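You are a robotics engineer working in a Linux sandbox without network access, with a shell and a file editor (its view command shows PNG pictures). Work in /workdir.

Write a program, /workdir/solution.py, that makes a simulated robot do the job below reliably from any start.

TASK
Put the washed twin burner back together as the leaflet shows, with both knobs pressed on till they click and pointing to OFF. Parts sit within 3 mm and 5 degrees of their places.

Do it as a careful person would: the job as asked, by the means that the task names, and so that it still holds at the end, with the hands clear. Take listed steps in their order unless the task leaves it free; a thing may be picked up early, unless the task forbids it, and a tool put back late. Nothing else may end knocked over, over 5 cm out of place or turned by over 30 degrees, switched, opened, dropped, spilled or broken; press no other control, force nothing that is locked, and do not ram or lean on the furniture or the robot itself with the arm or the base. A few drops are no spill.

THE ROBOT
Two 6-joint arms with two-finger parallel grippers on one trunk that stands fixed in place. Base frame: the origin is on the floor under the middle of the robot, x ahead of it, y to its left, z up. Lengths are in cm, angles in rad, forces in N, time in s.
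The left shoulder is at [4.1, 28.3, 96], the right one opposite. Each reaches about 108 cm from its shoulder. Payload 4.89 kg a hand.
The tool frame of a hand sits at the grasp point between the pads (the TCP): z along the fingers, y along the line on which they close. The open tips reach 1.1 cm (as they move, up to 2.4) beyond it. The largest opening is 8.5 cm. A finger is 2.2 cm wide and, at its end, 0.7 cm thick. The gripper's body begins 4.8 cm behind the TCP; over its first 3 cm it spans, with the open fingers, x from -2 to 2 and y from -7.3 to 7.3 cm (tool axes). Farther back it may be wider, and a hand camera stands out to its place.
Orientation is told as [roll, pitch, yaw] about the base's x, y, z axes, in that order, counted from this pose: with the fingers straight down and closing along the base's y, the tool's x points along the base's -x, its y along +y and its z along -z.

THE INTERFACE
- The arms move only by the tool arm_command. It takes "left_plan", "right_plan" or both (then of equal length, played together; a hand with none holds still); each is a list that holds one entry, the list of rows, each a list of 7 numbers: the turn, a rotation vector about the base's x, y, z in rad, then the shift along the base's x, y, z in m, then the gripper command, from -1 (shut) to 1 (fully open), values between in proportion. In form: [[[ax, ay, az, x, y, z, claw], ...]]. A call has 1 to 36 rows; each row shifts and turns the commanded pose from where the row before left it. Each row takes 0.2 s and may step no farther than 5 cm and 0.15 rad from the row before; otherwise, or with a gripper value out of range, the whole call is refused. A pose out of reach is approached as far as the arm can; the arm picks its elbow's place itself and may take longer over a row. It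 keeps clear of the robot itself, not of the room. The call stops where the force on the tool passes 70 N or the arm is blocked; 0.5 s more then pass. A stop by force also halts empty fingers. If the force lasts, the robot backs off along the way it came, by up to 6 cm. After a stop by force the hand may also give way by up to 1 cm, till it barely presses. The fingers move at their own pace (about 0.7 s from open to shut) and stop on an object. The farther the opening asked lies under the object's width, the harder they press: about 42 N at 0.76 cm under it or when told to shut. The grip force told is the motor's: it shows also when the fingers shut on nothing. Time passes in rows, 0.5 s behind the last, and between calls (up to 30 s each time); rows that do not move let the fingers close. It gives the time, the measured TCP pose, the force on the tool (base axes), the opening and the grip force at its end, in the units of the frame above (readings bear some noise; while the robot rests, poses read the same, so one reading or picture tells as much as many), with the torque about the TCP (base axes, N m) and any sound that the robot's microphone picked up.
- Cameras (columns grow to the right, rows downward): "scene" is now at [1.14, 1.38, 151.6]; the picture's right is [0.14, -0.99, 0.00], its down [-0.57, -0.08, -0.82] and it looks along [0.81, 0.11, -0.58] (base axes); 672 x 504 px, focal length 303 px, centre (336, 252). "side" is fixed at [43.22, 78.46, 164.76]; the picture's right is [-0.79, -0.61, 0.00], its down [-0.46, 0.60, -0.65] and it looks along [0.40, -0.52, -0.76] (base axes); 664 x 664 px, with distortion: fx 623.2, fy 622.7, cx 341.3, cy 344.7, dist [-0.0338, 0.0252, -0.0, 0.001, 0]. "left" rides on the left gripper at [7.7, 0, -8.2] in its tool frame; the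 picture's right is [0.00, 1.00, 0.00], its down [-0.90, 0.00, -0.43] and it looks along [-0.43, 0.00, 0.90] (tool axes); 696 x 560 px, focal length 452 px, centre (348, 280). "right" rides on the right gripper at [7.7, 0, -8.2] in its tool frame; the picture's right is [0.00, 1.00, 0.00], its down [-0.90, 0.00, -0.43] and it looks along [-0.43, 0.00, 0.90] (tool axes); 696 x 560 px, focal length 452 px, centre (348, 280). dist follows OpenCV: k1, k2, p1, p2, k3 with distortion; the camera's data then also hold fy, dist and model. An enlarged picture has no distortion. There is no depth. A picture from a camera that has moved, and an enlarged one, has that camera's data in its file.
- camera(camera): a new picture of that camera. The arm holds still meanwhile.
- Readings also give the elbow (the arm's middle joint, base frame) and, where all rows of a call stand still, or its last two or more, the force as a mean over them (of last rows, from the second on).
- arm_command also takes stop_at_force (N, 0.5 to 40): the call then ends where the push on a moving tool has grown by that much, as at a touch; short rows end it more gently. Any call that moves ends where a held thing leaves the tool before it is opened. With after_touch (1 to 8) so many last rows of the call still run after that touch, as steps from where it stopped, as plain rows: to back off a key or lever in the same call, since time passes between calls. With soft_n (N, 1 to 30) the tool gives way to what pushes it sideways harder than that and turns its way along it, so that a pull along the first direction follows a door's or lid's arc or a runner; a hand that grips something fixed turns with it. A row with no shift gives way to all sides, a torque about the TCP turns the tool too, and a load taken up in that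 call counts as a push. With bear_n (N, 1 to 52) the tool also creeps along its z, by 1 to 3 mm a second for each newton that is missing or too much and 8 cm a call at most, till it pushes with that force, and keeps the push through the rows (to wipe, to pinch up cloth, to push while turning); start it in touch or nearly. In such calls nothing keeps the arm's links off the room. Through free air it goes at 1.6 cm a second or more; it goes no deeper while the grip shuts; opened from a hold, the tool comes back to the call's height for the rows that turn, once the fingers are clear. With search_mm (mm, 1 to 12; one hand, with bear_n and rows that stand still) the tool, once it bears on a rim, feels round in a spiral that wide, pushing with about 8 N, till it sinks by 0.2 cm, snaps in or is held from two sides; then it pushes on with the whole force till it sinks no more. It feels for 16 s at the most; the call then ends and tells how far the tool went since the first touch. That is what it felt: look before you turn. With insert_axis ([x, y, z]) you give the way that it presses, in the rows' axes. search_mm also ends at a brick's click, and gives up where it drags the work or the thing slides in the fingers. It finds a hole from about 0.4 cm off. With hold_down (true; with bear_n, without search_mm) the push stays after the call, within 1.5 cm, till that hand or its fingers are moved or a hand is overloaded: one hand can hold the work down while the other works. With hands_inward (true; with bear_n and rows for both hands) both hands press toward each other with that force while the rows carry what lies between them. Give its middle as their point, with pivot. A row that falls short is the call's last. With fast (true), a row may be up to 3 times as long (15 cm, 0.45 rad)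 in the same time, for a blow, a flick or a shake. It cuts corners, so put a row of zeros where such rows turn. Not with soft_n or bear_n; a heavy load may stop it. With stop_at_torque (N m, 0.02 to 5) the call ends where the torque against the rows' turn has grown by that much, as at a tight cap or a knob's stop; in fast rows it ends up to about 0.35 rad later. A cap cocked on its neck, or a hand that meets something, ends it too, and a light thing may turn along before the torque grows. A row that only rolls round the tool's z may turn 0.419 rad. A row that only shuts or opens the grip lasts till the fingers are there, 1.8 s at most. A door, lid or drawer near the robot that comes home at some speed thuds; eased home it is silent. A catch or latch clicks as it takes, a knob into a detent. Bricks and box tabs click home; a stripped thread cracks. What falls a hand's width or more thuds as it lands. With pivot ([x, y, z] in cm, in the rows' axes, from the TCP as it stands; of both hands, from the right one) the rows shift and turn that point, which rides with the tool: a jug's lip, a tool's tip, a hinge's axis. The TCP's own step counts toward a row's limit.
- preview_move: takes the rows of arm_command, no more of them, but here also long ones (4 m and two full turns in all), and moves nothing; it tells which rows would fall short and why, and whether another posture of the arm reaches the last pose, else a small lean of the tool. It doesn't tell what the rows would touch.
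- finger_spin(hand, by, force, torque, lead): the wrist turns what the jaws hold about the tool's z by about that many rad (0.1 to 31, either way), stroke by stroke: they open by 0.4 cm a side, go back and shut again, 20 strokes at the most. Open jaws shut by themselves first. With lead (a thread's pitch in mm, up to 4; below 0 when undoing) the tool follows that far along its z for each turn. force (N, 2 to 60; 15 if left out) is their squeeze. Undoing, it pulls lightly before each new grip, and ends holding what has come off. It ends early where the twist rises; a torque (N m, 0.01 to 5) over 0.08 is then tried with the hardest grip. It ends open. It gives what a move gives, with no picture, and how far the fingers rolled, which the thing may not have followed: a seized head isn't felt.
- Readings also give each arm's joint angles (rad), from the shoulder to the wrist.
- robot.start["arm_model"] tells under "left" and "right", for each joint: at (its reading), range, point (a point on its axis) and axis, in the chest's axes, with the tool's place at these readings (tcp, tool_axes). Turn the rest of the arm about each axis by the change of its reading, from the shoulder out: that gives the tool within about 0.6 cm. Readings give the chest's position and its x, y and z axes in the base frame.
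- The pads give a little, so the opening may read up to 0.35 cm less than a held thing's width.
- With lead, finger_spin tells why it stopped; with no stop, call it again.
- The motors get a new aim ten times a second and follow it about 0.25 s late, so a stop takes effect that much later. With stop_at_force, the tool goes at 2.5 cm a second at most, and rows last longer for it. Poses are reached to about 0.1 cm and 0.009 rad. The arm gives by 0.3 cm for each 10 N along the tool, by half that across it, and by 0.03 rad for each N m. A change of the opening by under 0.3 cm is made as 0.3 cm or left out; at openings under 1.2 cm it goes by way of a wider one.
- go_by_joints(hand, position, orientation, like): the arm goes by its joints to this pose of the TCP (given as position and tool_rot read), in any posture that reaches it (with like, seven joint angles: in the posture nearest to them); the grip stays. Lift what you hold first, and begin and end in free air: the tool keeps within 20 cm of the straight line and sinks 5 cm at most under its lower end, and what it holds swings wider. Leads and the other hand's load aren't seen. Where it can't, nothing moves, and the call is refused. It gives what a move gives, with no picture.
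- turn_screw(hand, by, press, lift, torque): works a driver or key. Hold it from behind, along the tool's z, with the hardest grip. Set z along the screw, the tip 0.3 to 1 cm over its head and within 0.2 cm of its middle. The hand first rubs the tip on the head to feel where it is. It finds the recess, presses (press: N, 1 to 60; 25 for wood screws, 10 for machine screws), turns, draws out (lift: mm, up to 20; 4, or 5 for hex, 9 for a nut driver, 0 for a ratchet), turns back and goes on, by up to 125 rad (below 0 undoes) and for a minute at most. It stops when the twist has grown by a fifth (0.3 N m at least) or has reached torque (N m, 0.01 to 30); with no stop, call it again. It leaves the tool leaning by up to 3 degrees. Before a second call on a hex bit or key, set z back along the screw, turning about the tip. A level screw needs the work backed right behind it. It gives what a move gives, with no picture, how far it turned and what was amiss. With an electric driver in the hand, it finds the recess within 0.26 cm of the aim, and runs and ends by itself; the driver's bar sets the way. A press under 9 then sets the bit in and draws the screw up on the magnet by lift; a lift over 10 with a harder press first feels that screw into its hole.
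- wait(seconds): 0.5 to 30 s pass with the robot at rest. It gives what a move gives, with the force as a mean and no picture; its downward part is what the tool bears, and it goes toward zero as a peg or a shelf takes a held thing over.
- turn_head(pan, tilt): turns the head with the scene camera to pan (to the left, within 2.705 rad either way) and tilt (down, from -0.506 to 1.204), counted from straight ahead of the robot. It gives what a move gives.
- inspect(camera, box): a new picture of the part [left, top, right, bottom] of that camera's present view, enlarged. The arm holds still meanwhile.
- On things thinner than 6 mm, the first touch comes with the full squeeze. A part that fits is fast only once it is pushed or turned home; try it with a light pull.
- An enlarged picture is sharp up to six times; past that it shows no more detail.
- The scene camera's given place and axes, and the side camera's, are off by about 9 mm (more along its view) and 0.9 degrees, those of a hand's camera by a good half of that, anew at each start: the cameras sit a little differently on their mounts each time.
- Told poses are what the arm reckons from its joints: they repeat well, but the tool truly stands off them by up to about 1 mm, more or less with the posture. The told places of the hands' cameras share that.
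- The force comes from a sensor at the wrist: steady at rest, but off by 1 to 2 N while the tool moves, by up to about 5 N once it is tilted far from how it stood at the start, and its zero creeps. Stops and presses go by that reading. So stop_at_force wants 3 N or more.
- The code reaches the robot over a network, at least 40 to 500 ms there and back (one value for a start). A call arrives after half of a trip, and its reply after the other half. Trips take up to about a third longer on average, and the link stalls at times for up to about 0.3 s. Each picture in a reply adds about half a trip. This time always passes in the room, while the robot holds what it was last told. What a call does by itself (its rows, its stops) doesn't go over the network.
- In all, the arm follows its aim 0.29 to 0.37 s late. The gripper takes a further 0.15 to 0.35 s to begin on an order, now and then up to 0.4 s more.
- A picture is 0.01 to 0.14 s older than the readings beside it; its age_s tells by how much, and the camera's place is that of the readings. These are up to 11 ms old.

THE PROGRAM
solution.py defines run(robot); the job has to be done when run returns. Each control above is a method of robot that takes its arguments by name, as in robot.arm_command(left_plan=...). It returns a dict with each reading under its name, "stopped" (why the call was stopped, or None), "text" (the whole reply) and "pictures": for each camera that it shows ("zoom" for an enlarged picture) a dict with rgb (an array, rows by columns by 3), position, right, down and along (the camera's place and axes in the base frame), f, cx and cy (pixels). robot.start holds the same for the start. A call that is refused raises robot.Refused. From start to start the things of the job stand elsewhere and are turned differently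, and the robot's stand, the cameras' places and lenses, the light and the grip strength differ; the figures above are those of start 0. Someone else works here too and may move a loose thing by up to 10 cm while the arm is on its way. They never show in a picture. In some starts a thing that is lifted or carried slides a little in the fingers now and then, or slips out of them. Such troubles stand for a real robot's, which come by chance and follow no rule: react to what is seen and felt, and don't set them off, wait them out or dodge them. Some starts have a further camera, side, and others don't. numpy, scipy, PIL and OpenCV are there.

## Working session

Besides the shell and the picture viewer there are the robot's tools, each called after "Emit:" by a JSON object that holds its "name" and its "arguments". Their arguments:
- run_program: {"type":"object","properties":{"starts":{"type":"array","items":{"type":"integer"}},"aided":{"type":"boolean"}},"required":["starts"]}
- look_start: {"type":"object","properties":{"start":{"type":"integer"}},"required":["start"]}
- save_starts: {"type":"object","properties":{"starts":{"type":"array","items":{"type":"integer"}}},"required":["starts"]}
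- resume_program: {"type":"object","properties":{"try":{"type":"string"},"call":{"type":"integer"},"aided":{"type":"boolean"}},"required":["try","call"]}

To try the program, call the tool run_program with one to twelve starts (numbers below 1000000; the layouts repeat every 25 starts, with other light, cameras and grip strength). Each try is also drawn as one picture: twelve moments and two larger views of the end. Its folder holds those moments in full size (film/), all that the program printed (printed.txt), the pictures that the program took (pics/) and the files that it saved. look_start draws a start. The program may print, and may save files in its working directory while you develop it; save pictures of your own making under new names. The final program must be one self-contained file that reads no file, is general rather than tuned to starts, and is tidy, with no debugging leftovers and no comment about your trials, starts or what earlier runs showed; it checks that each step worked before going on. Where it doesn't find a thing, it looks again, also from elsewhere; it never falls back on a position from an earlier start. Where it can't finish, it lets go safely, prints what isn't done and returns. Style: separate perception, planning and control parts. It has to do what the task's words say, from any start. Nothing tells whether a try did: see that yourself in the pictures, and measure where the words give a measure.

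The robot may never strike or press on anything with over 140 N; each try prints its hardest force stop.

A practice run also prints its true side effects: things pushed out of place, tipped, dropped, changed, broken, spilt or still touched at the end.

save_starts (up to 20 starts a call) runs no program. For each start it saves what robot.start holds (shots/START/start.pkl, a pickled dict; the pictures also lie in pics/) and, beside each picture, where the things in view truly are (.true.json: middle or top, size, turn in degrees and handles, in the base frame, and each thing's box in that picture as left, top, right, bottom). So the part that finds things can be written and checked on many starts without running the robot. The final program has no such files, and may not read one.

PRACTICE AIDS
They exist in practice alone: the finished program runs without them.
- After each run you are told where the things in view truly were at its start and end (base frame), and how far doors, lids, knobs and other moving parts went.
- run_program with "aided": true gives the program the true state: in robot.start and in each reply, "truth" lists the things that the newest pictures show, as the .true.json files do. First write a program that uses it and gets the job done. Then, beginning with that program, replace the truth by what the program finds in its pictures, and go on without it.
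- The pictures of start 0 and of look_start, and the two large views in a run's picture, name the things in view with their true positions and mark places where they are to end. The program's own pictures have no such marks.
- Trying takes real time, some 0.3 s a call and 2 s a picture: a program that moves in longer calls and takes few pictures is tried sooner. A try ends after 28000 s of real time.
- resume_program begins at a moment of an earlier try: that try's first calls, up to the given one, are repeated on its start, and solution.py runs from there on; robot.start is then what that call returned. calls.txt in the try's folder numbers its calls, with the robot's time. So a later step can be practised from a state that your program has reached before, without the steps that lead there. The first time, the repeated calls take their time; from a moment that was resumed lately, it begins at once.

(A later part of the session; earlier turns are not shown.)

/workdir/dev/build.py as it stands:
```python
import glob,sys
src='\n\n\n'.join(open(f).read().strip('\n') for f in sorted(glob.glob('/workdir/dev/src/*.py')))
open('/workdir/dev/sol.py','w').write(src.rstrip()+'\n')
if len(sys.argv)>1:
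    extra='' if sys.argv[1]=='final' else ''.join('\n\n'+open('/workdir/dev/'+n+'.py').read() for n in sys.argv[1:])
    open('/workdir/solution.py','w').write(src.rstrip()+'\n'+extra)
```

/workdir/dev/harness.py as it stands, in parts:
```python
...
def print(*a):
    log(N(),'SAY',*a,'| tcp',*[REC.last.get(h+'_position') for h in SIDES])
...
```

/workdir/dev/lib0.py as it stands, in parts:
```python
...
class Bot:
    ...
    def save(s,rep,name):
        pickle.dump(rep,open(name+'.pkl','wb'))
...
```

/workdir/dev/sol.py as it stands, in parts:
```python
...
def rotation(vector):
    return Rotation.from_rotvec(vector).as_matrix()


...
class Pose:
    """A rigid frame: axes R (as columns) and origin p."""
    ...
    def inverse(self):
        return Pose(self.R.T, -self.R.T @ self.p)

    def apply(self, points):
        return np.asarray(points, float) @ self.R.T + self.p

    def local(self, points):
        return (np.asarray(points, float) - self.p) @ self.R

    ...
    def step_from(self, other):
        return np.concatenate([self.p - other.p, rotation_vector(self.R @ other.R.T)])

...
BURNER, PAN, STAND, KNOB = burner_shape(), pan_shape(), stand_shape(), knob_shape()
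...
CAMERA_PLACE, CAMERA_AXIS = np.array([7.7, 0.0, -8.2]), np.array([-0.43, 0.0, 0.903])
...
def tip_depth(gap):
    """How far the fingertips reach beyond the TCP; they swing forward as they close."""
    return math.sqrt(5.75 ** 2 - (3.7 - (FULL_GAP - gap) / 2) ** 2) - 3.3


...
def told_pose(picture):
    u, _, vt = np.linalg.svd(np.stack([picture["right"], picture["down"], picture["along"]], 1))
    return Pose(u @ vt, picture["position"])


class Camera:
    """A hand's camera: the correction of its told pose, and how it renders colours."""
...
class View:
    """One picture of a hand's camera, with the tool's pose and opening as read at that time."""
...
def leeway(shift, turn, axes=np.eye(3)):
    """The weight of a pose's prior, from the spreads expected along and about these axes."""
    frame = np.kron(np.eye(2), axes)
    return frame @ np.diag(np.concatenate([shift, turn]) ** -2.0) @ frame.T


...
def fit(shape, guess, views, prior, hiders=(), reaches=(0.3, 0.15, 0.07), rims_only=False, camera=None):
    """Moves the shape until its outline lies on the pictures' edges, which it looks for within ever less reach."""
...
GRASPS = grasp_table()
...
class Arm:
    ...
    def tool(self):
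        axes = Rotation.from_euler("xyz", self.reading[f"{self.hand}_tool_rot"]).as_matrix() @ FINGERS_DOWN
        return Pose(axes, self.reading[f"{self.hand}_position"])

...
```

View /tmp/m1007.png

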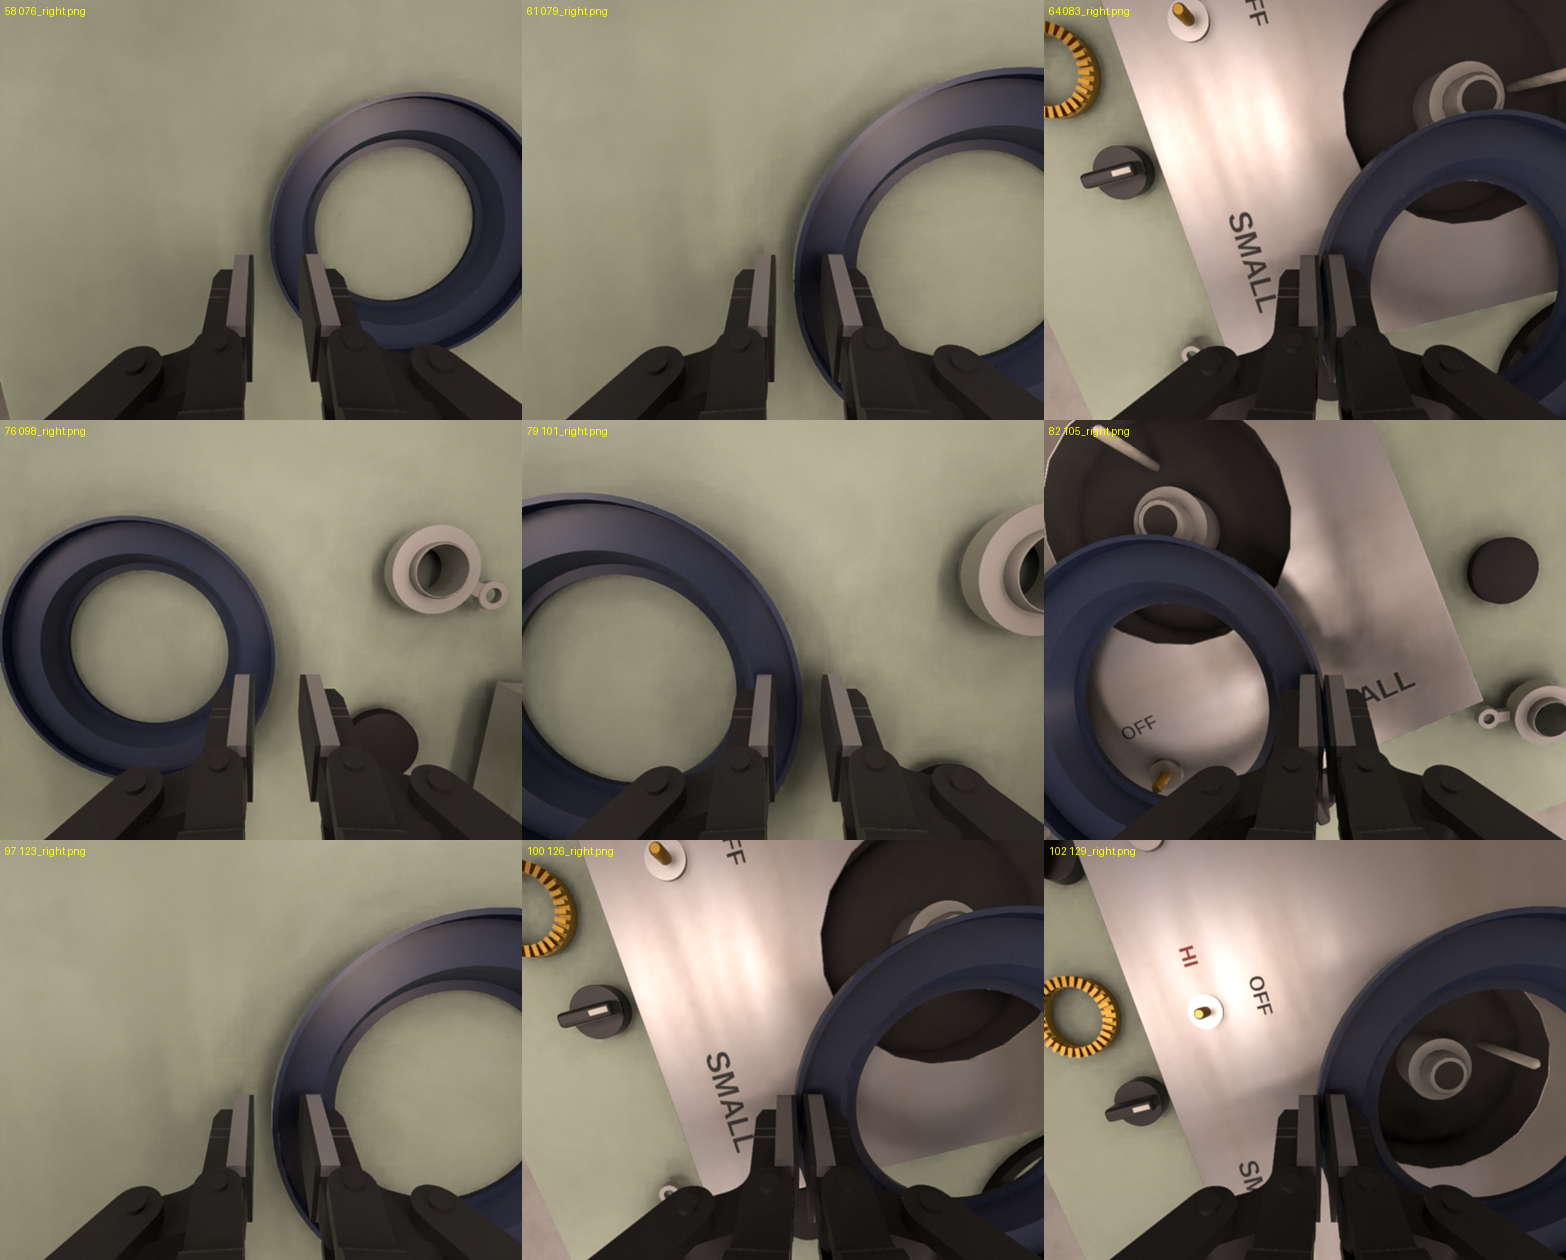

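Emit:
{"name": "run_program", "arguments": {"starts": [1008,1009,1010,1011,1012,1013,1014,1015]}}

```text
start 1008: the program ran to its end; ended at 792 s after 305 calls; force stops 0; side effects: none; picture: runs/020_start1008/film.png
truly, at the start (base frame, cm): twin burner middle [91.3, 8.8, 78.7], turned -95.0 degrees; drip pan middle [67.8, 46.3, 75.0], turned 133.0 degrees; large burner head middle [67.5, 27.3, 75.4], turned 16.0 degrees; large flame ring middle [68.7, 2.0, 74.6], turned -65.0 degrees; large burner cap middle [89.6, 37.4, 74.7], turned -97.0 degrees; round pan stand middle [103.3, 55.9, 76.4], turned -34.0 degrees; drip pan middle [75.8, -35.3, 75.0], turned 2.0 degrees; small burner head middle [70.0, -13.9, 75.4], turned 64.0 degrees; small flame ring middle [66.5, 14.6, 74.6], turned -93.0 degrees; small burner cap middle [81.7, -21.9, 74.7], turned -78.0 degrees; round pan stand middle [98.6, -32.2, 76.4], turned 72.0 degrees; burner knob middle [84.3, 44.8, 75.4], turned 155.0 degrees; burner knob middle [67.1, -22.5, 75.4], turned -153.0 degrees
truly, at the end (base frame, cm): twin burner middle [91.3, 8.8, 78.7], turned -95.0 degrees; drip pan middle [95.1, 19.7, 80.8], turned 151.0 degrees; large burner head middle [95.8, 19.7, 82.0], turned -95.0 degrees; large flame ring middle [95.0, 19.7, 83.4], turned 129.0 degrees; large burner cap middle [95.1, 19.8, 84.2], turned -60.0 degrees; round pan stand middle [95.1, 19.8, 83.4], turned -95.0 degrees; drip pan middle [93.0, -2.7, 80.8], turned -55.0 degrees; small burner head middle [94.1, -2.7, 82.0], turned -96.0 degrees; small flame ring middle [93.0, -2.6, 83.4], turned 170.0 degrees; small burner cap middle [93.0, -2.7, 84.2], turned -170.0 degrees; round pan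 stand middle [93.0, -2.7, 83.4], turned 85.0 degrees; burner knob middle [82.9, 14.1, 82.7], turned -95.0 degrees; burner knob middle [82.1, 5.2, 82.7], turned -94.0 degrees
Looking again: the drip pan slipped out of the fingers.
Looking again: the pan stand slipped out of the fingers.
The burner is assembled.

start 1009: the program ran to its end; ended at 642 s after 278 calls; force stops 0; side effects: none; picture: runs/020_start1009/film.png
truly, at the start (base frame, cm): twin burner middle [86.6, 10.0, 78.7], turned -90.0 degrees; drip pan middle [76.0, 51.5, 75.0], turned -121.0 degrees; large burner head middle [65.6, 32.1, 75.4], turned -107.0 degrees; large flame ring middle [66.2, 6.8, 74.6], turned -75.0 degrees; large burner cap middle [105.1, 35.8, 74.7], turned -111.0 degrees; round pan stand middle [104.9, 52.8, 76.4], turned -26.0 degrees; drip pan middle [69.7, -23.5, 75.0], turned -95.0 degrees; small burner head middle [69.2, -9.4, 75.4], turned -89.0 degrees; small flame ring middle [69.8, 16.1, 74.6], turned -102.0 degrees; small burner cap middle [84.3, -27.4, 74.7], turned 32.0 degrees; round pan stand middle [101.5, -27.1, 76.4], turned 87.0 degrees; burner knob middle [65.8, 23.0, 75.4], turned 93.0 degrees; burner knob middle [61.4, -5.0, 75.4], turned 146.0 degrees
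truly, at the end (base frame, cm): twin burner middle [86.6, 10.0, 78.7], turned -90.0 degrees; drip pan middle [89.2, 21.2, 80.8], turned -148.0 degrees; large burner head middle [90.0, 21.2, 82.0], turned -90.0 degrees; large flame ring middle [89.3, 21.2, 83.4], turned 133.0 degrees; large burner cap middle [89.2, 21.3, 84.2], turned 120.0 degrees; round pan stand middle [89.4, 21.2, 83.4], turned -90.0 degrees; drip pan middle [89.2, -1.2, 80.8], turned -133.0 degrees; small burner head middle [90.5, -1.2, 82.0], turned -90.0 degrees; small flame ring middle [89.2, -1.2, 83.4], turned 170.0 degrees; small burner cap middle [89.2, -1.2, 84.2], turned -25.0 degrees; round pan stand middle [89.3, -1.2, 83.4], turned 90.0 degrees; burner knob middle [77.7, 14.5, 82.7], turned -90.0 degrees; burner knob middle [77.7, 5.5, 82.7], turned -89.0 degrees
The burner is assembled.

start 1010: the program ran to its end; ended at 591 s after 276 calls; force stops 0; side effects: none; picture: runs/020_start1010/film.png
truly, at the start (base frame, cm): twin burner middle [90.6, 18.6, 78.7], turned 85.0 degrees; drip pan middle [75.2, 56.1, 75.0], turned 39.0 degrees; large burner head middle [67.6, 39.8, 75.4], turned 0.0 degrees; large flame ring middle [70.7, 14.6, 74.6], turned -68.0 degrees; large burner cap middle [91.9, 49.0, 74.7], turned -85.0 degrees; round pan stand middle [99.4, 65.6, 76.4], turned -46.0 degrees; drip pan middle [66.3, -17.0, 75.0], turned 160.0 degrees; small burner head middle [68.3, -0.7, 75.4], turned 150.0 degrees; small flame ring middle [71.2, 24.0, 74.6], turned -169.0 degrees; small burner cap middle [90.2, -8.9, 74.7], turned 171.0 degrees; round pan stand middle [87.8, -24.0, 76.4], turned -175.0 degrees; burner knob middle [71.1,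 32.1, 75.4], turned 169.0 degrees; burner knob middle [65.5, 6.9, 75.4], turned 4.0 degrees
truly, at the end (base frame, cm): twin burner middle [90.6, 18.6, 78.7], turned 85.0 degrees; drip pan middle [89.0, 30.0, 80.8], turned 14.0 degrees; large burner head middle [86.1, 7.8, 82.0], turned 84.0 degrees; large flame ring middle [86.9, 7.6, 83.4], turned -57.0 degrees; large burner cap middle [86.9, 7.6, 84.2], turned -96.0 degrees; round pan stand middle [89.0, 29.9, 83.4], turned -95.0 degrees; drip pan middle [86.9, 7.7, 80.8], turned -174.0 degrees; small burner head middle [87.8, 30.1, 82.0], turned 85.0 degrees; small flame ring middle [88.9, 30.0, 83.4], turned 165.0 degrees; small burner cap middle [88.9, 29.9, 84.2], turned 49.0 degrees; round pan stand middle [86.9, 7.7, 83.4], turned 175.0 degrees; burner knob middle [99.9, 22.3, 82.7], turned 84.0 degrees; burner knob middle [99.1, 13.3, 82.7], turned 85.0 degrees
The burner is assembled.

start 1011: the program ran to its end; ended at 1193 s after 480 calls; force stops 0; side effects: none; picture: runs/020_start1011/film.png
truly, at the start (base frame, cm): twin burner middle [92.2, 13.3, 78.7], turned -91.0 degrees; drip pan middle [76.4, 49.9, 75.0], turned -92.0 degrees; large burner head middle [72.1, 34.5, 75.4], turned -175.0 degrees; large flame ring middle [74.3, 8.3, 74.6], turned -88.0 degrees; large burner cap middle [90.6, 41.2, 74.7], turned -98.0 degrees; round pan stand middle [105.8, 59.2, 76.4], turned 125.0 degrees; drip pan middle [76.1, -21.1, 75.0], turned -81.0 degrees; small burner head middle [71.6, -0.8, 75.4], turned -106.0 degrees; small flame ring middle [68.7, 20.0, 74.6], turned -95.0 degrees; small burner cap middle [89.2, -13.1, 74.7], turned -87.0 degrees; round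 pan stand middle [104.6, -19.3, 76.4], turned -3.0 degrees; burner knob middle [70.4, 26.3, 75.4], turned -98.0 degrees; burner knob middle [74.9, 20.1, 75.4], turned 167.0 degrees
truly, at the end (base frame, cm): twin burner middle [92.2, 13.3, 78.7], turned -91.0 degrees; drip pan middle [95.0, 24.5, 80.8], turned -88.0 degrees; large burner head middle [95.8, 24.4, 82.0], turned -91.0 degrees; large flame ring middle [95.0, 24.5, 83.4], turned 170.0 degrees; large burner cap middle [95.0, 24.4, 84.2], turned -69.0 degrees; round pan stand middle [95.0, 24.5, 83.4], turned 179.0 degrees; drip pan middle [95.0, 2.1, 80.8], turned -52.0 degrees; small burner head middle [96.0, 2.1, 82.0], turned -90.0 degrees; small flame ring middle [94.8, 2.1, 83.4], turned 164.0 degrees; small burner cap middle [94.9, 2.1, 84.2], turned -143.0 degrees; round pan stand middle [94.8, 2.1, 83.4], turned -1.0 degrees; burner knob middle [83.4, 17.9, 82.7], turned -90.0 degrees; burner knob middle [83.3, 8.9, 82.7], turned -90.0 degrees
Looking again: the drip pan is not as it was.
Looking again: the drip pan is not as it was.
Looking again: the drip pan is not as it was.
Stopped: the drip pan cannot be found. Not done: drip pan.

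start 1012: the program ran to its end; ended at 692 s after 296 calls; force stops 0; side effects: none; picture: runs/020_start1012/film.png
truly, at the start (base frame, cm): twin burner middle [92.0, 10.8, 78.7], turned 89.0 degrees; drip pan middle [73.2, 57.4, 75.0], turned 34.0 degrees; large burner head middle [72.6, 24.8, 75.4], turned -85.0 degrees; large flame ring middle [71.3, 12.1, 74.6], turned 101.0 degrees; large burner cap middle [83.6, 38.1, 74.7], turned -90.0 degrees; round pan stand middle [100.1, 48.4, 76.4], turned 85.0 degrees; drip pan middle [69.3, -29.4, 75.0], turned -179.0 degrees; small burner head middle [69.4, -6.1, 75.4], turned 149.0 degrees; small flame ring middle [71.8, 4.3, 74.6], turned 93.0 degrees; small burner cap middle [64.1, 10.8, 74.7], turned 92.0 degrees; round pan stand middle [91.7, -27.5, 76.4], turned 109.0 degrees; burner knob middle [64.2, 17.0, 75.4], turned -178.0 degrees; burner knob middle [73.2, -18.0, 75.4], turned 23.0 degrees
truly, at the end (base frame, cm): twin burner middle [92.0, 10.8, 78.7], turned 89.0 degrees; drip pan middle [89.5, 22.0, 80.8], turned 5.0 degrees; large burner head middle [88.3, -0.4, 82.0], turned 89.0 degrees; large flame ring middle [89.1, -0.3, 83.4], turned -30.0 degrees; large burner cap middle [89.1, -0.3, 84.2], turned -38.0 degrees; round pan stand middle [89.4, 22.0, 83.4], turned 179.0 degrees; drip pan middle [89.2, -0.3, 80.8], turned 148.0 degrees; small burner head middle [88.3, 22.0, 82.0], turned 86.0 degrees; small flame ring middle [89.5, 22.0, 83.4], turned -76.0 degrees; small burner cap middle [89.5, 22.1, 84.2], turned -124.0 degrees; round pan stand middle [89.1, -0.4, 83.4], turned 89.0 degrees; burner knob middle [101.0, 15.1, 82.7], turned 89.0 degrees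; burner knob middle [100.8, 6.2, 82.7], turned 89.0 degrees
Looking again: the small burner head does not sit right.
The burner is assembled.

start 1013: the program ran to its end; ended at 745 s after 299 calls; force stops 0; side effects: none; picture: runs/020_start1013/film.png
truly, at the start (base frame, cm): twin burner middle [87.7, 5.7, 78.7], turned -93.0 degrees; drip pan middle [74.6, 48.9, 75.0], turned -144.0 degrees; large burner head middle [67.9, 30.8, 75.4], turned -5.0 degrees; large flame ring middle [65.4, 1.2, 74.6], turned -80.0 degrees; large burner cap middle [91.8, 35.0, 74.7], turned -82.0 degrees; round pan stand middle [98.8, 50.8, 76.4], turned -13.0 degrees; drip pan middle [72.6, -32.4, 75.0], turned -96.0 degrees; small burner head middle [69.3, -18.7, 75.4], turned 173.0 degrees; small flame ring middle [65.8, 9.5, 74.6], turned -75.0 degrees; small burner cap middle [87.6, -22.0, 74.7], turned -5.0 degrees; round pan stand middle [94.3, -37.7, 76.4], turned 114.0 degrees; burner knob middle [69.1, 16.4, 75.4], turned -136.0 degrees; burner knob middle [67.7, -10.1, 75.4], turned -64.0 degrees
truly, at the end (base frame, cm): twin burner middle [87.7, 5.7, 78.7], turned -93.0 degrees; drip pan middle [91.0, 16.7, 80.8], turned -157.0 degrees; large burner head middle [91.8, 16.7, 82.0], turned -93.0 degrees; large flame ring middle [90.9, 16.8, 83.4], turned 100.0 degrees; large burner cap middle [90.9, 16.8, 84.2], turned -76.0 degrees; round pan stand middle [91.0, 16.7, 83.4], turned 87.0 degrees; drip pan middle [89.8, -5.7, 80.8], turned -109.0 degrees; small burner head middle [90.9, -5.7, 82.0], turned -93.0 degrees; small flame ring middle [89.8, -5.7, 83.4], turned 94.0 degrees; small burner cap middle [89.7, -5.7, 84.2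], turned -39.0 degrees; round pan stand middle [89.9, -5.6, 83.4], turned 87.0 degrees; burner knob middle [79.1, 10.6, 82.7], turned -92.0 degrees; burner knob middle [78.6, 1.7, 82.7], turned -93.0 degrees
Looking again: the drip pan slipped out of the fingers.
Looking again: the drip pan slipped out of the fingers.
The burner is assembled.

start 1014: the program ran to its end; ended at 1175 s after 416 calls; force stops 0; side effects: none; picture: runs/020_start1014/film.png
truly, at the start (base frame, cm): twin burner middle [90.6, 15.0, 78.7], turned -83.0 degrees; drip pan middle [75.0, 63.4, 75.0], turned 89.0 degrees; large burner head middle [67.6, 32.4, 75.4], turned -147.0 degrees; large flame ring middle [65.6, 10.5, 74.6], turned -92.0 degrees; large burner cap middle [86.0, 47.0, 74.7], turned -96.0 degrees; round pan stand middle [101.0, 52.0, 76.4], turned 174.0 degrees; drip pan middle [74.8, -33.0, 75.0], turned 157.0 degrees; small burner head middle [70.0, -7.9, 75.4], turned 77.0 degrees; small flame ring middle [67.0, 22.2, 74.6], turned -48.0 degrees; small burner cap middle [79.5, -18.2, 74.7], turned 154.0 degrees; round pan stand middle [102.1, -25.0, 76.4], turned 101.0 degrees; burner knob middle [65.3, 44.3, 75.4], turned 32.0 degrees; burner knob middle [66.0, 1.6, 75.4], turned -55.0 degrees
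truly, at the end (base frame, cm): twin burner middle [90.6, 15.0, 78.7], turned -83.0 degrees; drip pan middle [91.7, 26.4, 80.8], turned 56.0 degrees; large burner head middle [92.7, 26.5, 82.0], turned -83.0 degrees; large flame ring middle [91.9, 26.5, 83.4], turned 37.0 degrees; large burner cap middle [91.9, 26.5, 84.2], turned -96.0 degrees; round pan stand middle [91.7, 26.5, 83.4], turned -82.0 degrees; drip pan middle [94.6, 4.3, 80.8], turned 179.0 degrees; small burner head middle [95.8, 4.4, 82.0], turned -83.0 degrees; small flame ring middle [94.7, 4.3, 83.4], turned 126.0 degrees; small burner cap middle [94.6, 4.3, 84.2], turned -175.0 degrees; round pan stand middle [94.6, 4.4, 83.4], turned 97.0 degrees; burner knob middle [81.2, 18.3, 82.7], turned -83.0 degrees; burner knob middle [82.3, 9.4, 82.7], turned -82.0 degrees
Looking again: the fingers met something over the large burner head.
Looking again: the drip pan is not as it was.
Looking again: the drip pan is not as it was.
Stopped: the drip pan cannot be found. Not done: drip pan.

start 1015: the program ran to its end; ended at 631 s after 275 calls; force stops 0; side effects: none; picture: runs/020_start1015/film.png
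truly, at the start (base frame, cm): twin burner middle [88.2, 14.6, 78.7], turned -90.0 degrees; drip pan middle [82.1, 56.2, 75.0], turned -85.0 degrees; large burner head middle [66.0, 36.4, 75.4], turned 9.0 degrees; large flame ring middle [66.8, 10.4, 74.6], turned -94.0 degrees; large burner cap middle [92.3, 41.9, 74.7], turned -85.0 degrees; round pan stand middle [109.8, 53.9, 76.4], turned -120.0 degrees; drip pan middle [81.3, -32.0, 75.0], turned -141.0 degrees; small burner head middle [68.1, -3.7, 75.4], turned 102.0 degrees; small flame ring middle [70.5, 18.6, 74.6], turned -5.0 degrees; small burner cap middle [78.8, -12.0, 74.7], turned -78.0 degrees; round pan stand middle [104.9, -18.4, 76.4], turned -86.0 degrees; burner knob middle [71.0, 25.3, 75.4], turned -124.0 degrees; burner knob middle [70.3, 2.6, 75.4], turned -92.0 degrees
truly, at the end (base frame, cm): twin burner middle [88.2, 14.6, 78.7], turned -90.0 degrees; drip pan middle [90.9, 25.9, 80.8], turned -107.0 degrees; large burner head middle [91.7, 25.8, 82.0], turned -90.0 degrees; large flame ring middle [90.9, 25.8, 83.4], turned 94.0 degrees; large burner cap middle [90.9, 25.8, 84.2], turned -83.0 degrees; round pan stand middle [90.9, 25.9, 83.4], turned -180.0 degrees; drip pan middle [90.9, 3.4, 80.8], turned 167.0 degrees; small burner head middle [92.1, 3.4, 82.0], turned -90.0 degrees; small flame ring middle [90.9, 3.4, 83.4], turned -110.0 degrees; small burner cap middle [90.9, 3.3, 84.2], turned -145.0 degrees; round pan stand middle [90.9, 3.4, 83.4], turned -90.0 degrees; burner knob middle [79.3, 19.1, 82.7], turned -90.0 degrees; burner knob middle [79.3, 10.1, 82.7], turned -90.0 degrees
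Looking again: the pan stand slipped out of the fingers.
The burner is assembled.
```

```bash
cd /workdir/dev && cat ../runs/019_start1007/pics/083_right.json | head -c 600; echo; cat > t50.py <<'EOF'
import json,numpy as np,math
from PIL import Image
from sol import *
r='../runs/019_start1007/pics/'
def view(n,gap):
    d=json.load(open(r+n+'.json')); d['rgb']=np.array(Image.open(r+n+'.png').convert('RGB'))
    cam=Camera(); told=told_pose(d)
    M=Pose(np.stack([[0,1,0],[-0.903,0,-0.43],[-0.43,0,0.903]],1),CAMERA_PLACE)
    u,_,vt=np.linalg.svd(M.R); M.R=u@vt
    return View(d,cam,told@M.inverse(),gap)
for a,b,side in(('079_right','083_right',1),('101_right','105_right',-1),('123_right','126_right',1)):
    va,vb=view(a,1.7),view(b,0.2)
    g=[x for x in GRASPS[PAN]]
    best=None
    for gr in g:
        guess=va.tool@gr.tool.inverse()
        f=fit(PAN,guess,[va],leeway((1,1,.5),(.05,.05,.05)),reaches=(0.6,0.3,0.15,0.07))
        if best is None or f.support>best.support: best=f
    load=va.tool.inverse()@best.pose
    held=vb.tool@load; pads=vb.tool@Pose(p=(0,0,tip_depth(.2)-.5))
    res=[]
    for ax in np.arange(-0.7,0.71,0.05):
      for ay in np.arange(-0.4,0.41,0.1):
        p=pads@Pose(rotation([ax,ay,0]))@pads.inverse()@held
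        f=fit(PAN,p,[vb],leeway((.4,.3,.4),(.06,.06,.04),vb.tool.R),reaches=(0.3,0.15,0.07))
        res.append((f.support,f.pose))
    s,p=max(res,key=lambda x:x[0])
    d=(vb.tool.inverse()@p).step_from(load)
    print(a,b,round(best.support,2),round(s,2),'turn in tool axes',np.round(d[3:],2),'pad point shift',np.round(p.apply(held.local(pads.p))-pads.p,2))
EOF
python3 t50.py
```

```text
{"position": [87.9, 2.05, 97.72], "right": [0.9687, -0.2484, 0.0001], "down": [-0.2433, -0.9487, 0.2018], "along": [-0.0501, -0.1955, -0.9795], "f": 451.9, "cx": 348.0, "cy": 280.0, "age_s": 0.121}
079_right 083_right 0.62 0.42 turn in tool axes [-0.56 -0.16 -0.  ] pad point shift [ 0.13 -0.08  0.08]
101_right 105_right 0.51 0.43 turn in tool axes [-0.14 -0.34  0.  ] pad point shift [-0.4   0.08  0.12]
123_right 126_right 0.63 0.57 turn in tool axes [-0.03 -0.07  0.  ] pad point shift [ 0.42  0.07 -0.59]
```

```bash
cd /workdir/dev && cat > mont.py <<'EOF'
"""mont.py RUN call,call,...  : montage of the pictures taken at these camera calls (or 'list')"""
import glob,sys
from PIL import Image, ImageDraw
r='/workdir/runs/'+sys.argv[1]
calls=[l.split() for l in open(r+'/calls.txt') if 'camera' in l]
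pics=sorted(p for p in glob.glob(r+'/pics/*.png') if not '/000_' in p)
m={int(c[0]):p for c,p in zip(calls,pics)}
if sys.argv[2]=='list':
    print(' '.join(f'{c[0]}@{float(c[1]):.0f}{m[int(c[0])].split("_")[-1][0]}' for c in calls)); sys.exit()
sel=[int(x) for x in sys.argv[2].split(',')]
W=Image.new('RGB',(3*522,(len(sel)+2)//3*420))
for i,c in enumerate(sel):
    im=Image.open(m[c]).convert('RGB').resize((522,420)); ImageDraw.Draw(im).text((5,5),f'{c} {m[c][-13:]}',fill=(255,255,0)); W.paste(im,((i%3)*522,(i//3)*420))
W.save('/tmp/m.png')
EOF
python3 mont.py 020_start1011 list; python3 mont.py 020_start1014 list; cat harness.py; cat replay.py | head -80
```

```text
3@5l 5@7l 7@10l 9@13l 11@15l 13@22l 15@26l 17@29l 19@34l 22@41r 24@44r 26@47r 28@49r 30@56r 32@60r 34@64r 36@69r 39@108l 42@114l 45@123l 47@125l 54@136l 56@142l 59@148l 62@156l 64@159l 70@168l 72@173l 75@179l 79@193l 81@195l 88@206l 91@216l 94@222l 97@229l 99@232l 106@242l 109@253l 112@259l 116@272l 118@274l 127@287l 130@296l 133@302l 137@316l 139@318l 148@331l 150@336l 153@342l 156@349l 158@352l 165@360l 169@374r 172@380r 175@387r 177@389r 182@396r 185@409l 188@415l 192@430l 194@434l 200@443l 203@456r 206@462r 209@470r 211@474r 221@487r 224@500l 227@506l 230@514l 232@517l 243@533l 245@539l 248@545l 252@559l 254@561l 265@578l 267@582l 269@585l 271@589l 273@595l 275@598l 277@603l 279@610l 281@613l 283@617l 285@631l 287@636l 289@639l 291@643l 293@647l 295@650l 298@659r 300@664r 302@667r 304@671r 306@675r 308@678r 311@699l 313@702l 315@706l 317@720l 319@724l 321@728l 323@732l 325@736l 327@739l 330@748r 332@752r 334@756r 336@760r 338@764r 340@766r 343@782l 345@785l 347@790l 349@805l 351@809l 353@813l 355@817l 357@821l 359@824l 362@833r 364@838r 366@841r 368@845r 370@849r 372@852r 375@872l 377@875l 379@879l 381@898l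 383@901l 385@905l 387@911l 389@914l 391@918l 393@925l 395@928l 397@932l 399@948l 401@953l 403@956l 405@960l 407@964l 409@967l 412@976r 414@981r 416@984r 418@988r 420@992r 422@995r 424@1014r 426@1017r 428@1021r 431@1043l 433@1046l 435@1050l 437@1066l 439@1068l 441@1072l 443@1086l 445@1089l 447@1092l 449@1107l 451@1112l 453@1115l 455@1119l 457@1123l 459@1126l 462@1135r 464@1140r 466@1143r 468@1147r 470@1151r 472@1154r 475@1174l 477@1177l 479@1181l
3@6l 5@8l 7@12l 9@16l 11@19l 13@26l 15@30l 17@35l 19@40l 22@48r 24@52r 26@56r 28@58r 30@66r 32@70r 34@75r 36@81r 39@121l 42@128l 45@138l 47@142l 56@158l 59@170r 62@176r 69@197r 71@201r 73@205r 77@223l 80@229l 83@240l 85@243l 90@252l 92@258l 98@271l 100@275l 102@280l 104@301l 107@308l 111@323l 113@326l 122@342l 125@358r 128@364r 132@378r 134@381r 140@392r 143@407l 146@414l 149@425l 151@428l 157@438l 159@444l 162@451l 166@464l 168@467l 176@480l 178@487l 181@494l 184@502l 186@505l 191@513l 193@520l 196@527l 199@536l 201@540l 206@548l 208@555l 211@562l 215@577l 217@581l 224@593l 227@607r 230@614r 233@623r 235@628r 240@636r 243@650l 246@657l 249@666l 251@670l 258@682l 260@687l 263@694l 266@703l 268@707l 275@719l 277@727l 279@731l 281@736l 283@742l 285@746l 287@750l 289@758l 291@762l 293@767l 295@785l 297@788l 299@793l 301@812l 303@816l 305@820l 307@838l 309@841l 311@846l 313@864l 315@869l 317@873l 319@878l 321@883l 323@887l 326@897r 328@902r 330@906r 332@911r 334@915r 336@919r 338@931r 340@935r 342@940r 345@951l 347@956l 349@961l 351@966l 353@970l 355@974l 358@984r 360@990r 362@994r 364@998r 366@1003r 368@1006r 371@1026l 373@1030l 375@1035l 378@1059r 380@1063r 382@1068r 385@1079l 387@1084l 389@1088l 391@1093l 393@1097l 395@1101l 398@1112r 400@1117r 402@1121r 404@1126r 406@1130r 408@1134r 411@1153l 413@1157l 415@1161l
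# ---- development harness
import pickle, time, traceback, sys, os
LOG=[]
def log(*a):
    s=' '.join(str(np.round(x,3)) if isinstance(x,(float,np.ndarray,np.floating)) else str(x) for x in a); LOG.append(s)
class Recorder:
    def __init__(s,robot):
        s._r=robot; s.start=robot.start; s.Refused=robot.Refused; s.calls=[]; s.last=robot.start; s.truth={}; s.note(robot.start)
    def note(s,rep):
        s.seen=rep.get('truth',getattr(s,'seen',None))
        for t in rep.get('truth') or []: s.truth[(t['name'],tuple(t['centre']))]=t
    def __getattr__(s,name):
        def call(**kw):
            dropped=name=='arm_command' and inject(kw)
            rep=getattr(s._r,name)(**kw); s.note(rep)
            if dropped: rep=dict(rep); rep['stopped']='INJECTED: left the tool'
            r=dict(rep); r['pictures']={k:{a:b for a,b in p.items() if a!='rgb'} for k,p in rep.get('pictures',{}).items()}
            s.calls.append((name,kw,r))
            if 'left_position' in rep: s.last=rep
            snd=[l for l in rep.get('text','').split('\n') if 'heard' in l.lower()]
            if name=='arm_command' and ((rep['stopped'] and 'stop_at_force' not in kw) or snd): log(f'   #{len(s.calls)}',str(rep['stopped'])[:150],snd)
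            return rep
        return call
REC=None
JOB=None
def inject(kw): return False
_init=Assembly.__init__
def _keep(s,robot):
    global JOB
    JOB=s; _init(s,robot)
Assembly.__init__=_keep
def near_truth(shape,p):
    c=[t for t in map(truth_thing,REC.seen or []) if t and t.shape is shape]
    return min(c,key=lambda t:np.linalg.norm(t.pose.p-p),default=None)
def vs_truth(shape,pose):
    t=near_truth(shape,pose.p)
    if t is None: return ''
    return f"err {np.round(pose.p-t.pose.p,2)}"+(f" yaw {math.degrees(wrap(pose.yaw-t.pose.yaw,2*math.pi/shape.symmetry)):.1f}" if shape.keyed else '')+f" tilt {t.tilt}"
def wrap_fn(name,after):
    g=globals(); f=g[name]
    def w(*a,**k):
        r=f(*a,**k); after(r,*a,**k); return r
    g[name]=w
def wrap_m(cls,name,before=None,after=None):
    f=getattr(cls,name)
    def w(*a,**k):
        c=before(*a,**k) if before else None
        r=f(*a,**k)
        if after: after(r,c,*a,**k)
        return r
    setattr(cls,name,w)
N=lambda:f'#{len(REC.calls)}'
wrap_fn('calibrate',lambda r,cam,*a:log(N(),'calib',cam.correction.step_from(Pose()),'sup',round(r.support,2),vs_truth(BURNER,r.pose)))
wrap_fn('find_burner',lambda r,*a:log(N(),'burner',(r.pose.p.round(1),round(r.pose.yaw,3),round(r.support,2))))
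wrap_fn('locate',lambda r,s,g,*a,**k:not k and not _rev[0] and log('  ',N(),'locate',s.name,'d',r.pose.p-g.p,'sup',round(r.support,2),r.seen,vs_truth(s,r.pose)))
wrap_fn('measure_load',lambda r,l,v:log('  ',N(),'load d',r.pose.step_from(l.pose),'sup',round(r.support,2),r.seen,'gap',v.gap,vs_truth(l.shape,v.tool@r.pose)))
def raw_truth(shape): return [(t['centre'],t['yaw'],t['tilt']) for t in REC.seen or [] if truth_shape(t['name']) is shape]
wrap_m(Assembly,'carry_out',before=lambda s,part,tr,seat=None:log(N(),'PICK',part.shape.name,tr.hand,'tilt',round(math.asin(tr.pick.R[2,0]),2),round(math.asin(tr.place.R[2,0]),2),'D,q',np.round(arm_posture(tr.hand,tr.pick)[:2],2),np.round(arm_posture(tr.hand,tr.place)[:2],2),'cost',round(tr.cost,1),'' if tr.direct else 'RELAY','at',part.pose.p.round(1)))
wrap_m(Assembly,'sight_seat',after=lambda r,c,s,arm,seat,v:log('  ',N(),'seat d',r[1].p-(s.burner_seen_by[arm.hand]@seat.place).p))
for _n in ('anyhow','upright_on_table'):
  wrap_m(Search,_n,before=lambda *a,**k:time.process_time(),after=lambda r,c,s,*a,**k:log('  ',N(),'search',s.shape.name,'merit',round(r.support,2),r.seen,'mid',r.pose.apply(s.shape.middle).round(2),'lean',round(math.degrees(r.pose.lean)),'cpu',round(time.process_time()-c),raw_truth(s.shape) if a else vs_truth(s.shape,r.pose)))
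_rev=[0]
wrap_m(Assembly,'review',before=lambda *a:_rev.__setitem__(0,1),after=lambda *a:_rev.__setitem__(0,0))
wrap_fn('examine',lambda r,s,*a:_rev[0] and log('  ',N(),'review',s.name,'merit',round(r.support,2),r.seen,vs_truth(s,r.pose)))
wrap_m(Assembly,'centre',before=lambda s,arm,p:arm.tool.p,after=lambda r,c,s,arm,p:np.linalg.norm(arm.tool.p-c)>0 and log('  ',N(),'centre',arm.tool.p-c,arm.reading[arm.hand+'_force'],(arm.reading['stopped'] or '')[:20]))
wrap_m(Assembly,'follow_burner',before=lambda s,*a:s.world.burner.pose,after=lambda r,c,s,*a:c is not s.world.burner.pose and log(N(),'SAY burner moved',s.world.burner.pose.step_from(c)))
wrap_m(Arm,'settle',before=lambda *a:len(REC.calls),after=lambda r,c,s,tool:log('  ',N(),'settle n',len(REC.calls)-c,'err',(s.tool.apply(s.load.middle)-tool.apply(s.load.middle)),'rot',s.tool.step_from(tool)[3:]))
wrap_m(Arm,'feel_down',after=lambda r,c,s,h,**k:log('  ',N(),'down left',round(r,2),'F',s.reading[s.hand+'_force'],(s.reading['stopped'] or '')[:20],(k,s.heard_click) if k else ''))
wrap_m(Arm,'feel_round',before=lambda s:s.tool.p,after=lambda r,c,s:log('  ',N(),'ROUND',s.tool.p-c,[l for l in s.reading['text'].splitlines() if ':' not in l[:22] or 'stop' in l][:3]))
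def _holds(r,c,s,part,b,*a):
    o=(b@s.place).inverse()@part.pose
    if part.shape is s.shape and np.linalg.norm(o.p)<2: log('  ',N(),'holds',r,o.p,'lean',round(math.degrees(o.lean),1),'yaw',round(math.degrees(wrap(o.yaw,2*math.pi/s.shape.symmetry)),1) if s.shape.keyed else '',vs_truth(part.shape,part.pose))
wrap_m(Seat,'holds',after=_holds)
def print(*a):
    log(N(),'SAY',*a,'| tcp',*[REC.last.get(h+'_position') for h in SIDES])
_run=run
def run(robot):
    global REC
    REC=Recorder(robot); t0=time.time()
    try: _run(REC)
    except Exception: log(traceback.format_exc()[-900:])
    finally:
        st=dict(robot.start); st['pictures']={k:{a:b for a,b in p.items() if a!='rgb'} for k,p in st['pictures'].items()}
        pickle.dump((st,REC.calls),open('rec.pkl','wb'))
        log('calls',len(REC.calls),'real',round(time.time()-t0),'cpu',round(time.process_time()))
        open('log.txt','w').write('\n'.join(LOG)+'\n'); sys.stdout.write('\n'.join([l[:110] for l in LOG if 'SAY' in l][-1:]+LOG[-2:-1]*('Traceback' in LOG[-2])+LOG[-1:])[-900:])
# replays a recorded run against its own program, with hooks; saves the stages of each placement
import sys,pickle,glob,cv2,numpy as np,types,os
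def load(name):
    d='/workdir/runs/'+name; start,calls=pickle.load(open(d+'/rec.pkl','rb'))
    files=[f for f in sorted(glob.glob(d+'/pics/*.png'),key=lambda f:int(f.split('/')[-1].split('_')[0])) if not f.split('/')[-1].startswith('000_')]
    class Robot:
        class Refused(Exception): pass
        def __init__(s): s.start=start; s.n=0; s.k=0
        def __getattr__(s,fn):
            def call(**kw):
                nm,kw0,r=calls[s.n]; s.n+=1; assert nm==fn,(s.n,nm,fn)
                r=dict(r); r['pictures']={c:dict(p) for c,p in r['pictures'].items()}
                for p in r['pictures'].values(): p['rgb']=cv2.imread(files[s.k])[:,:,::-1].copy(); s.k+=1
                return r
            return call
    src=open(d+'/solution.py').read().split('def truth_shape')[0]
    m=types.ModuleType('m'); sys.modules['m']=m; exec(compile(src,'m','exec'),m.__dict__)
    return m,Robot()
def stages(name):
    m,robot=load(name); out=[]; cur={}
    T=lambda p:(p.R,p.p)
    def hook(cls,fn,before=None,after=None):
        f=getattr(cls,fn)
        def w(*a,**k):
            if before: before(*a,**k)
            r=f(*a,**k)
            if after: after(r,*a,**k)
            return r
        setattr(cls,fn,w)
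    def begin(s,arm,tr,seat): cur.clear(); cur.update(run=name,seat=s.seats.index(seat),shape=seat.shape.name,hand=arm.hand,survey=T(s.burner_seen_by[arm.hand]),load0=T(arm.load.pose))
    def end(r,s,arm,tr,seat): cur.update(found=T(seat.part.pose),after=robot.n); out.append(dict(cur))
    hook(m.Assembly,'put_in_seat',begin,end)
    hook(m.Assembly,'sight_seat',after=lambda r,s,arm,seat,v:cur.update(burner=T(r[0]),entry=T(r[1]),beside=robot.n,load1=T(arm.load.pose)))
    hook(m.Assembly,'insert',before=lambda s,arm,tool:cur.update(over=robot.n,load=T(arm.load.pose),goal=T(tool)),after=lambda r,s,arm,tool:cur.update(down=T(arm.tool)))
    hook(m.Arm,'settle',after=lambda r,s,t:cur.update(settled=T(s.tool)))
    hook(m.Arm,'let_go',before=lambda s,o:cur.update(release=T(s.tool),release_n=robot.n))
    hook(m.Arm,'set_gap',after=lambda r,s,g:cur.update(opened=T(s.tool)))
    try: m.run(robot)
    except Exception as e: print(name,'diverged',repr(e)[:100])
    return out
if __name__=='__main__':
    from multiprocessing import Pool
    runs=[d.split('/')[-2] for a in sys.argv[1:] for d in sorted(glob.glob('/workdir/runs/%s_start*/rec.pkl'%a))]
    pickle.dump(sum(Pool(2,maxtasksperchild=1).map(stages,runs,1),[]),open('/tmp/stages_%s.pkl'%'_'.join(sys.argv[1:]),'wb'))
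```

```bash
cd /workdir/dev && python3 mont.py 020_start1011 267,269,271,273,275,277 && cp /tmp/m.png /tmp/ma.png && python3 mont.py 020_start1014 277,279,281,283,285,287 && cp /tmp/m.png /tmp/mb.png; python3 build.py truthlib harness
```

```text
(no output)
```

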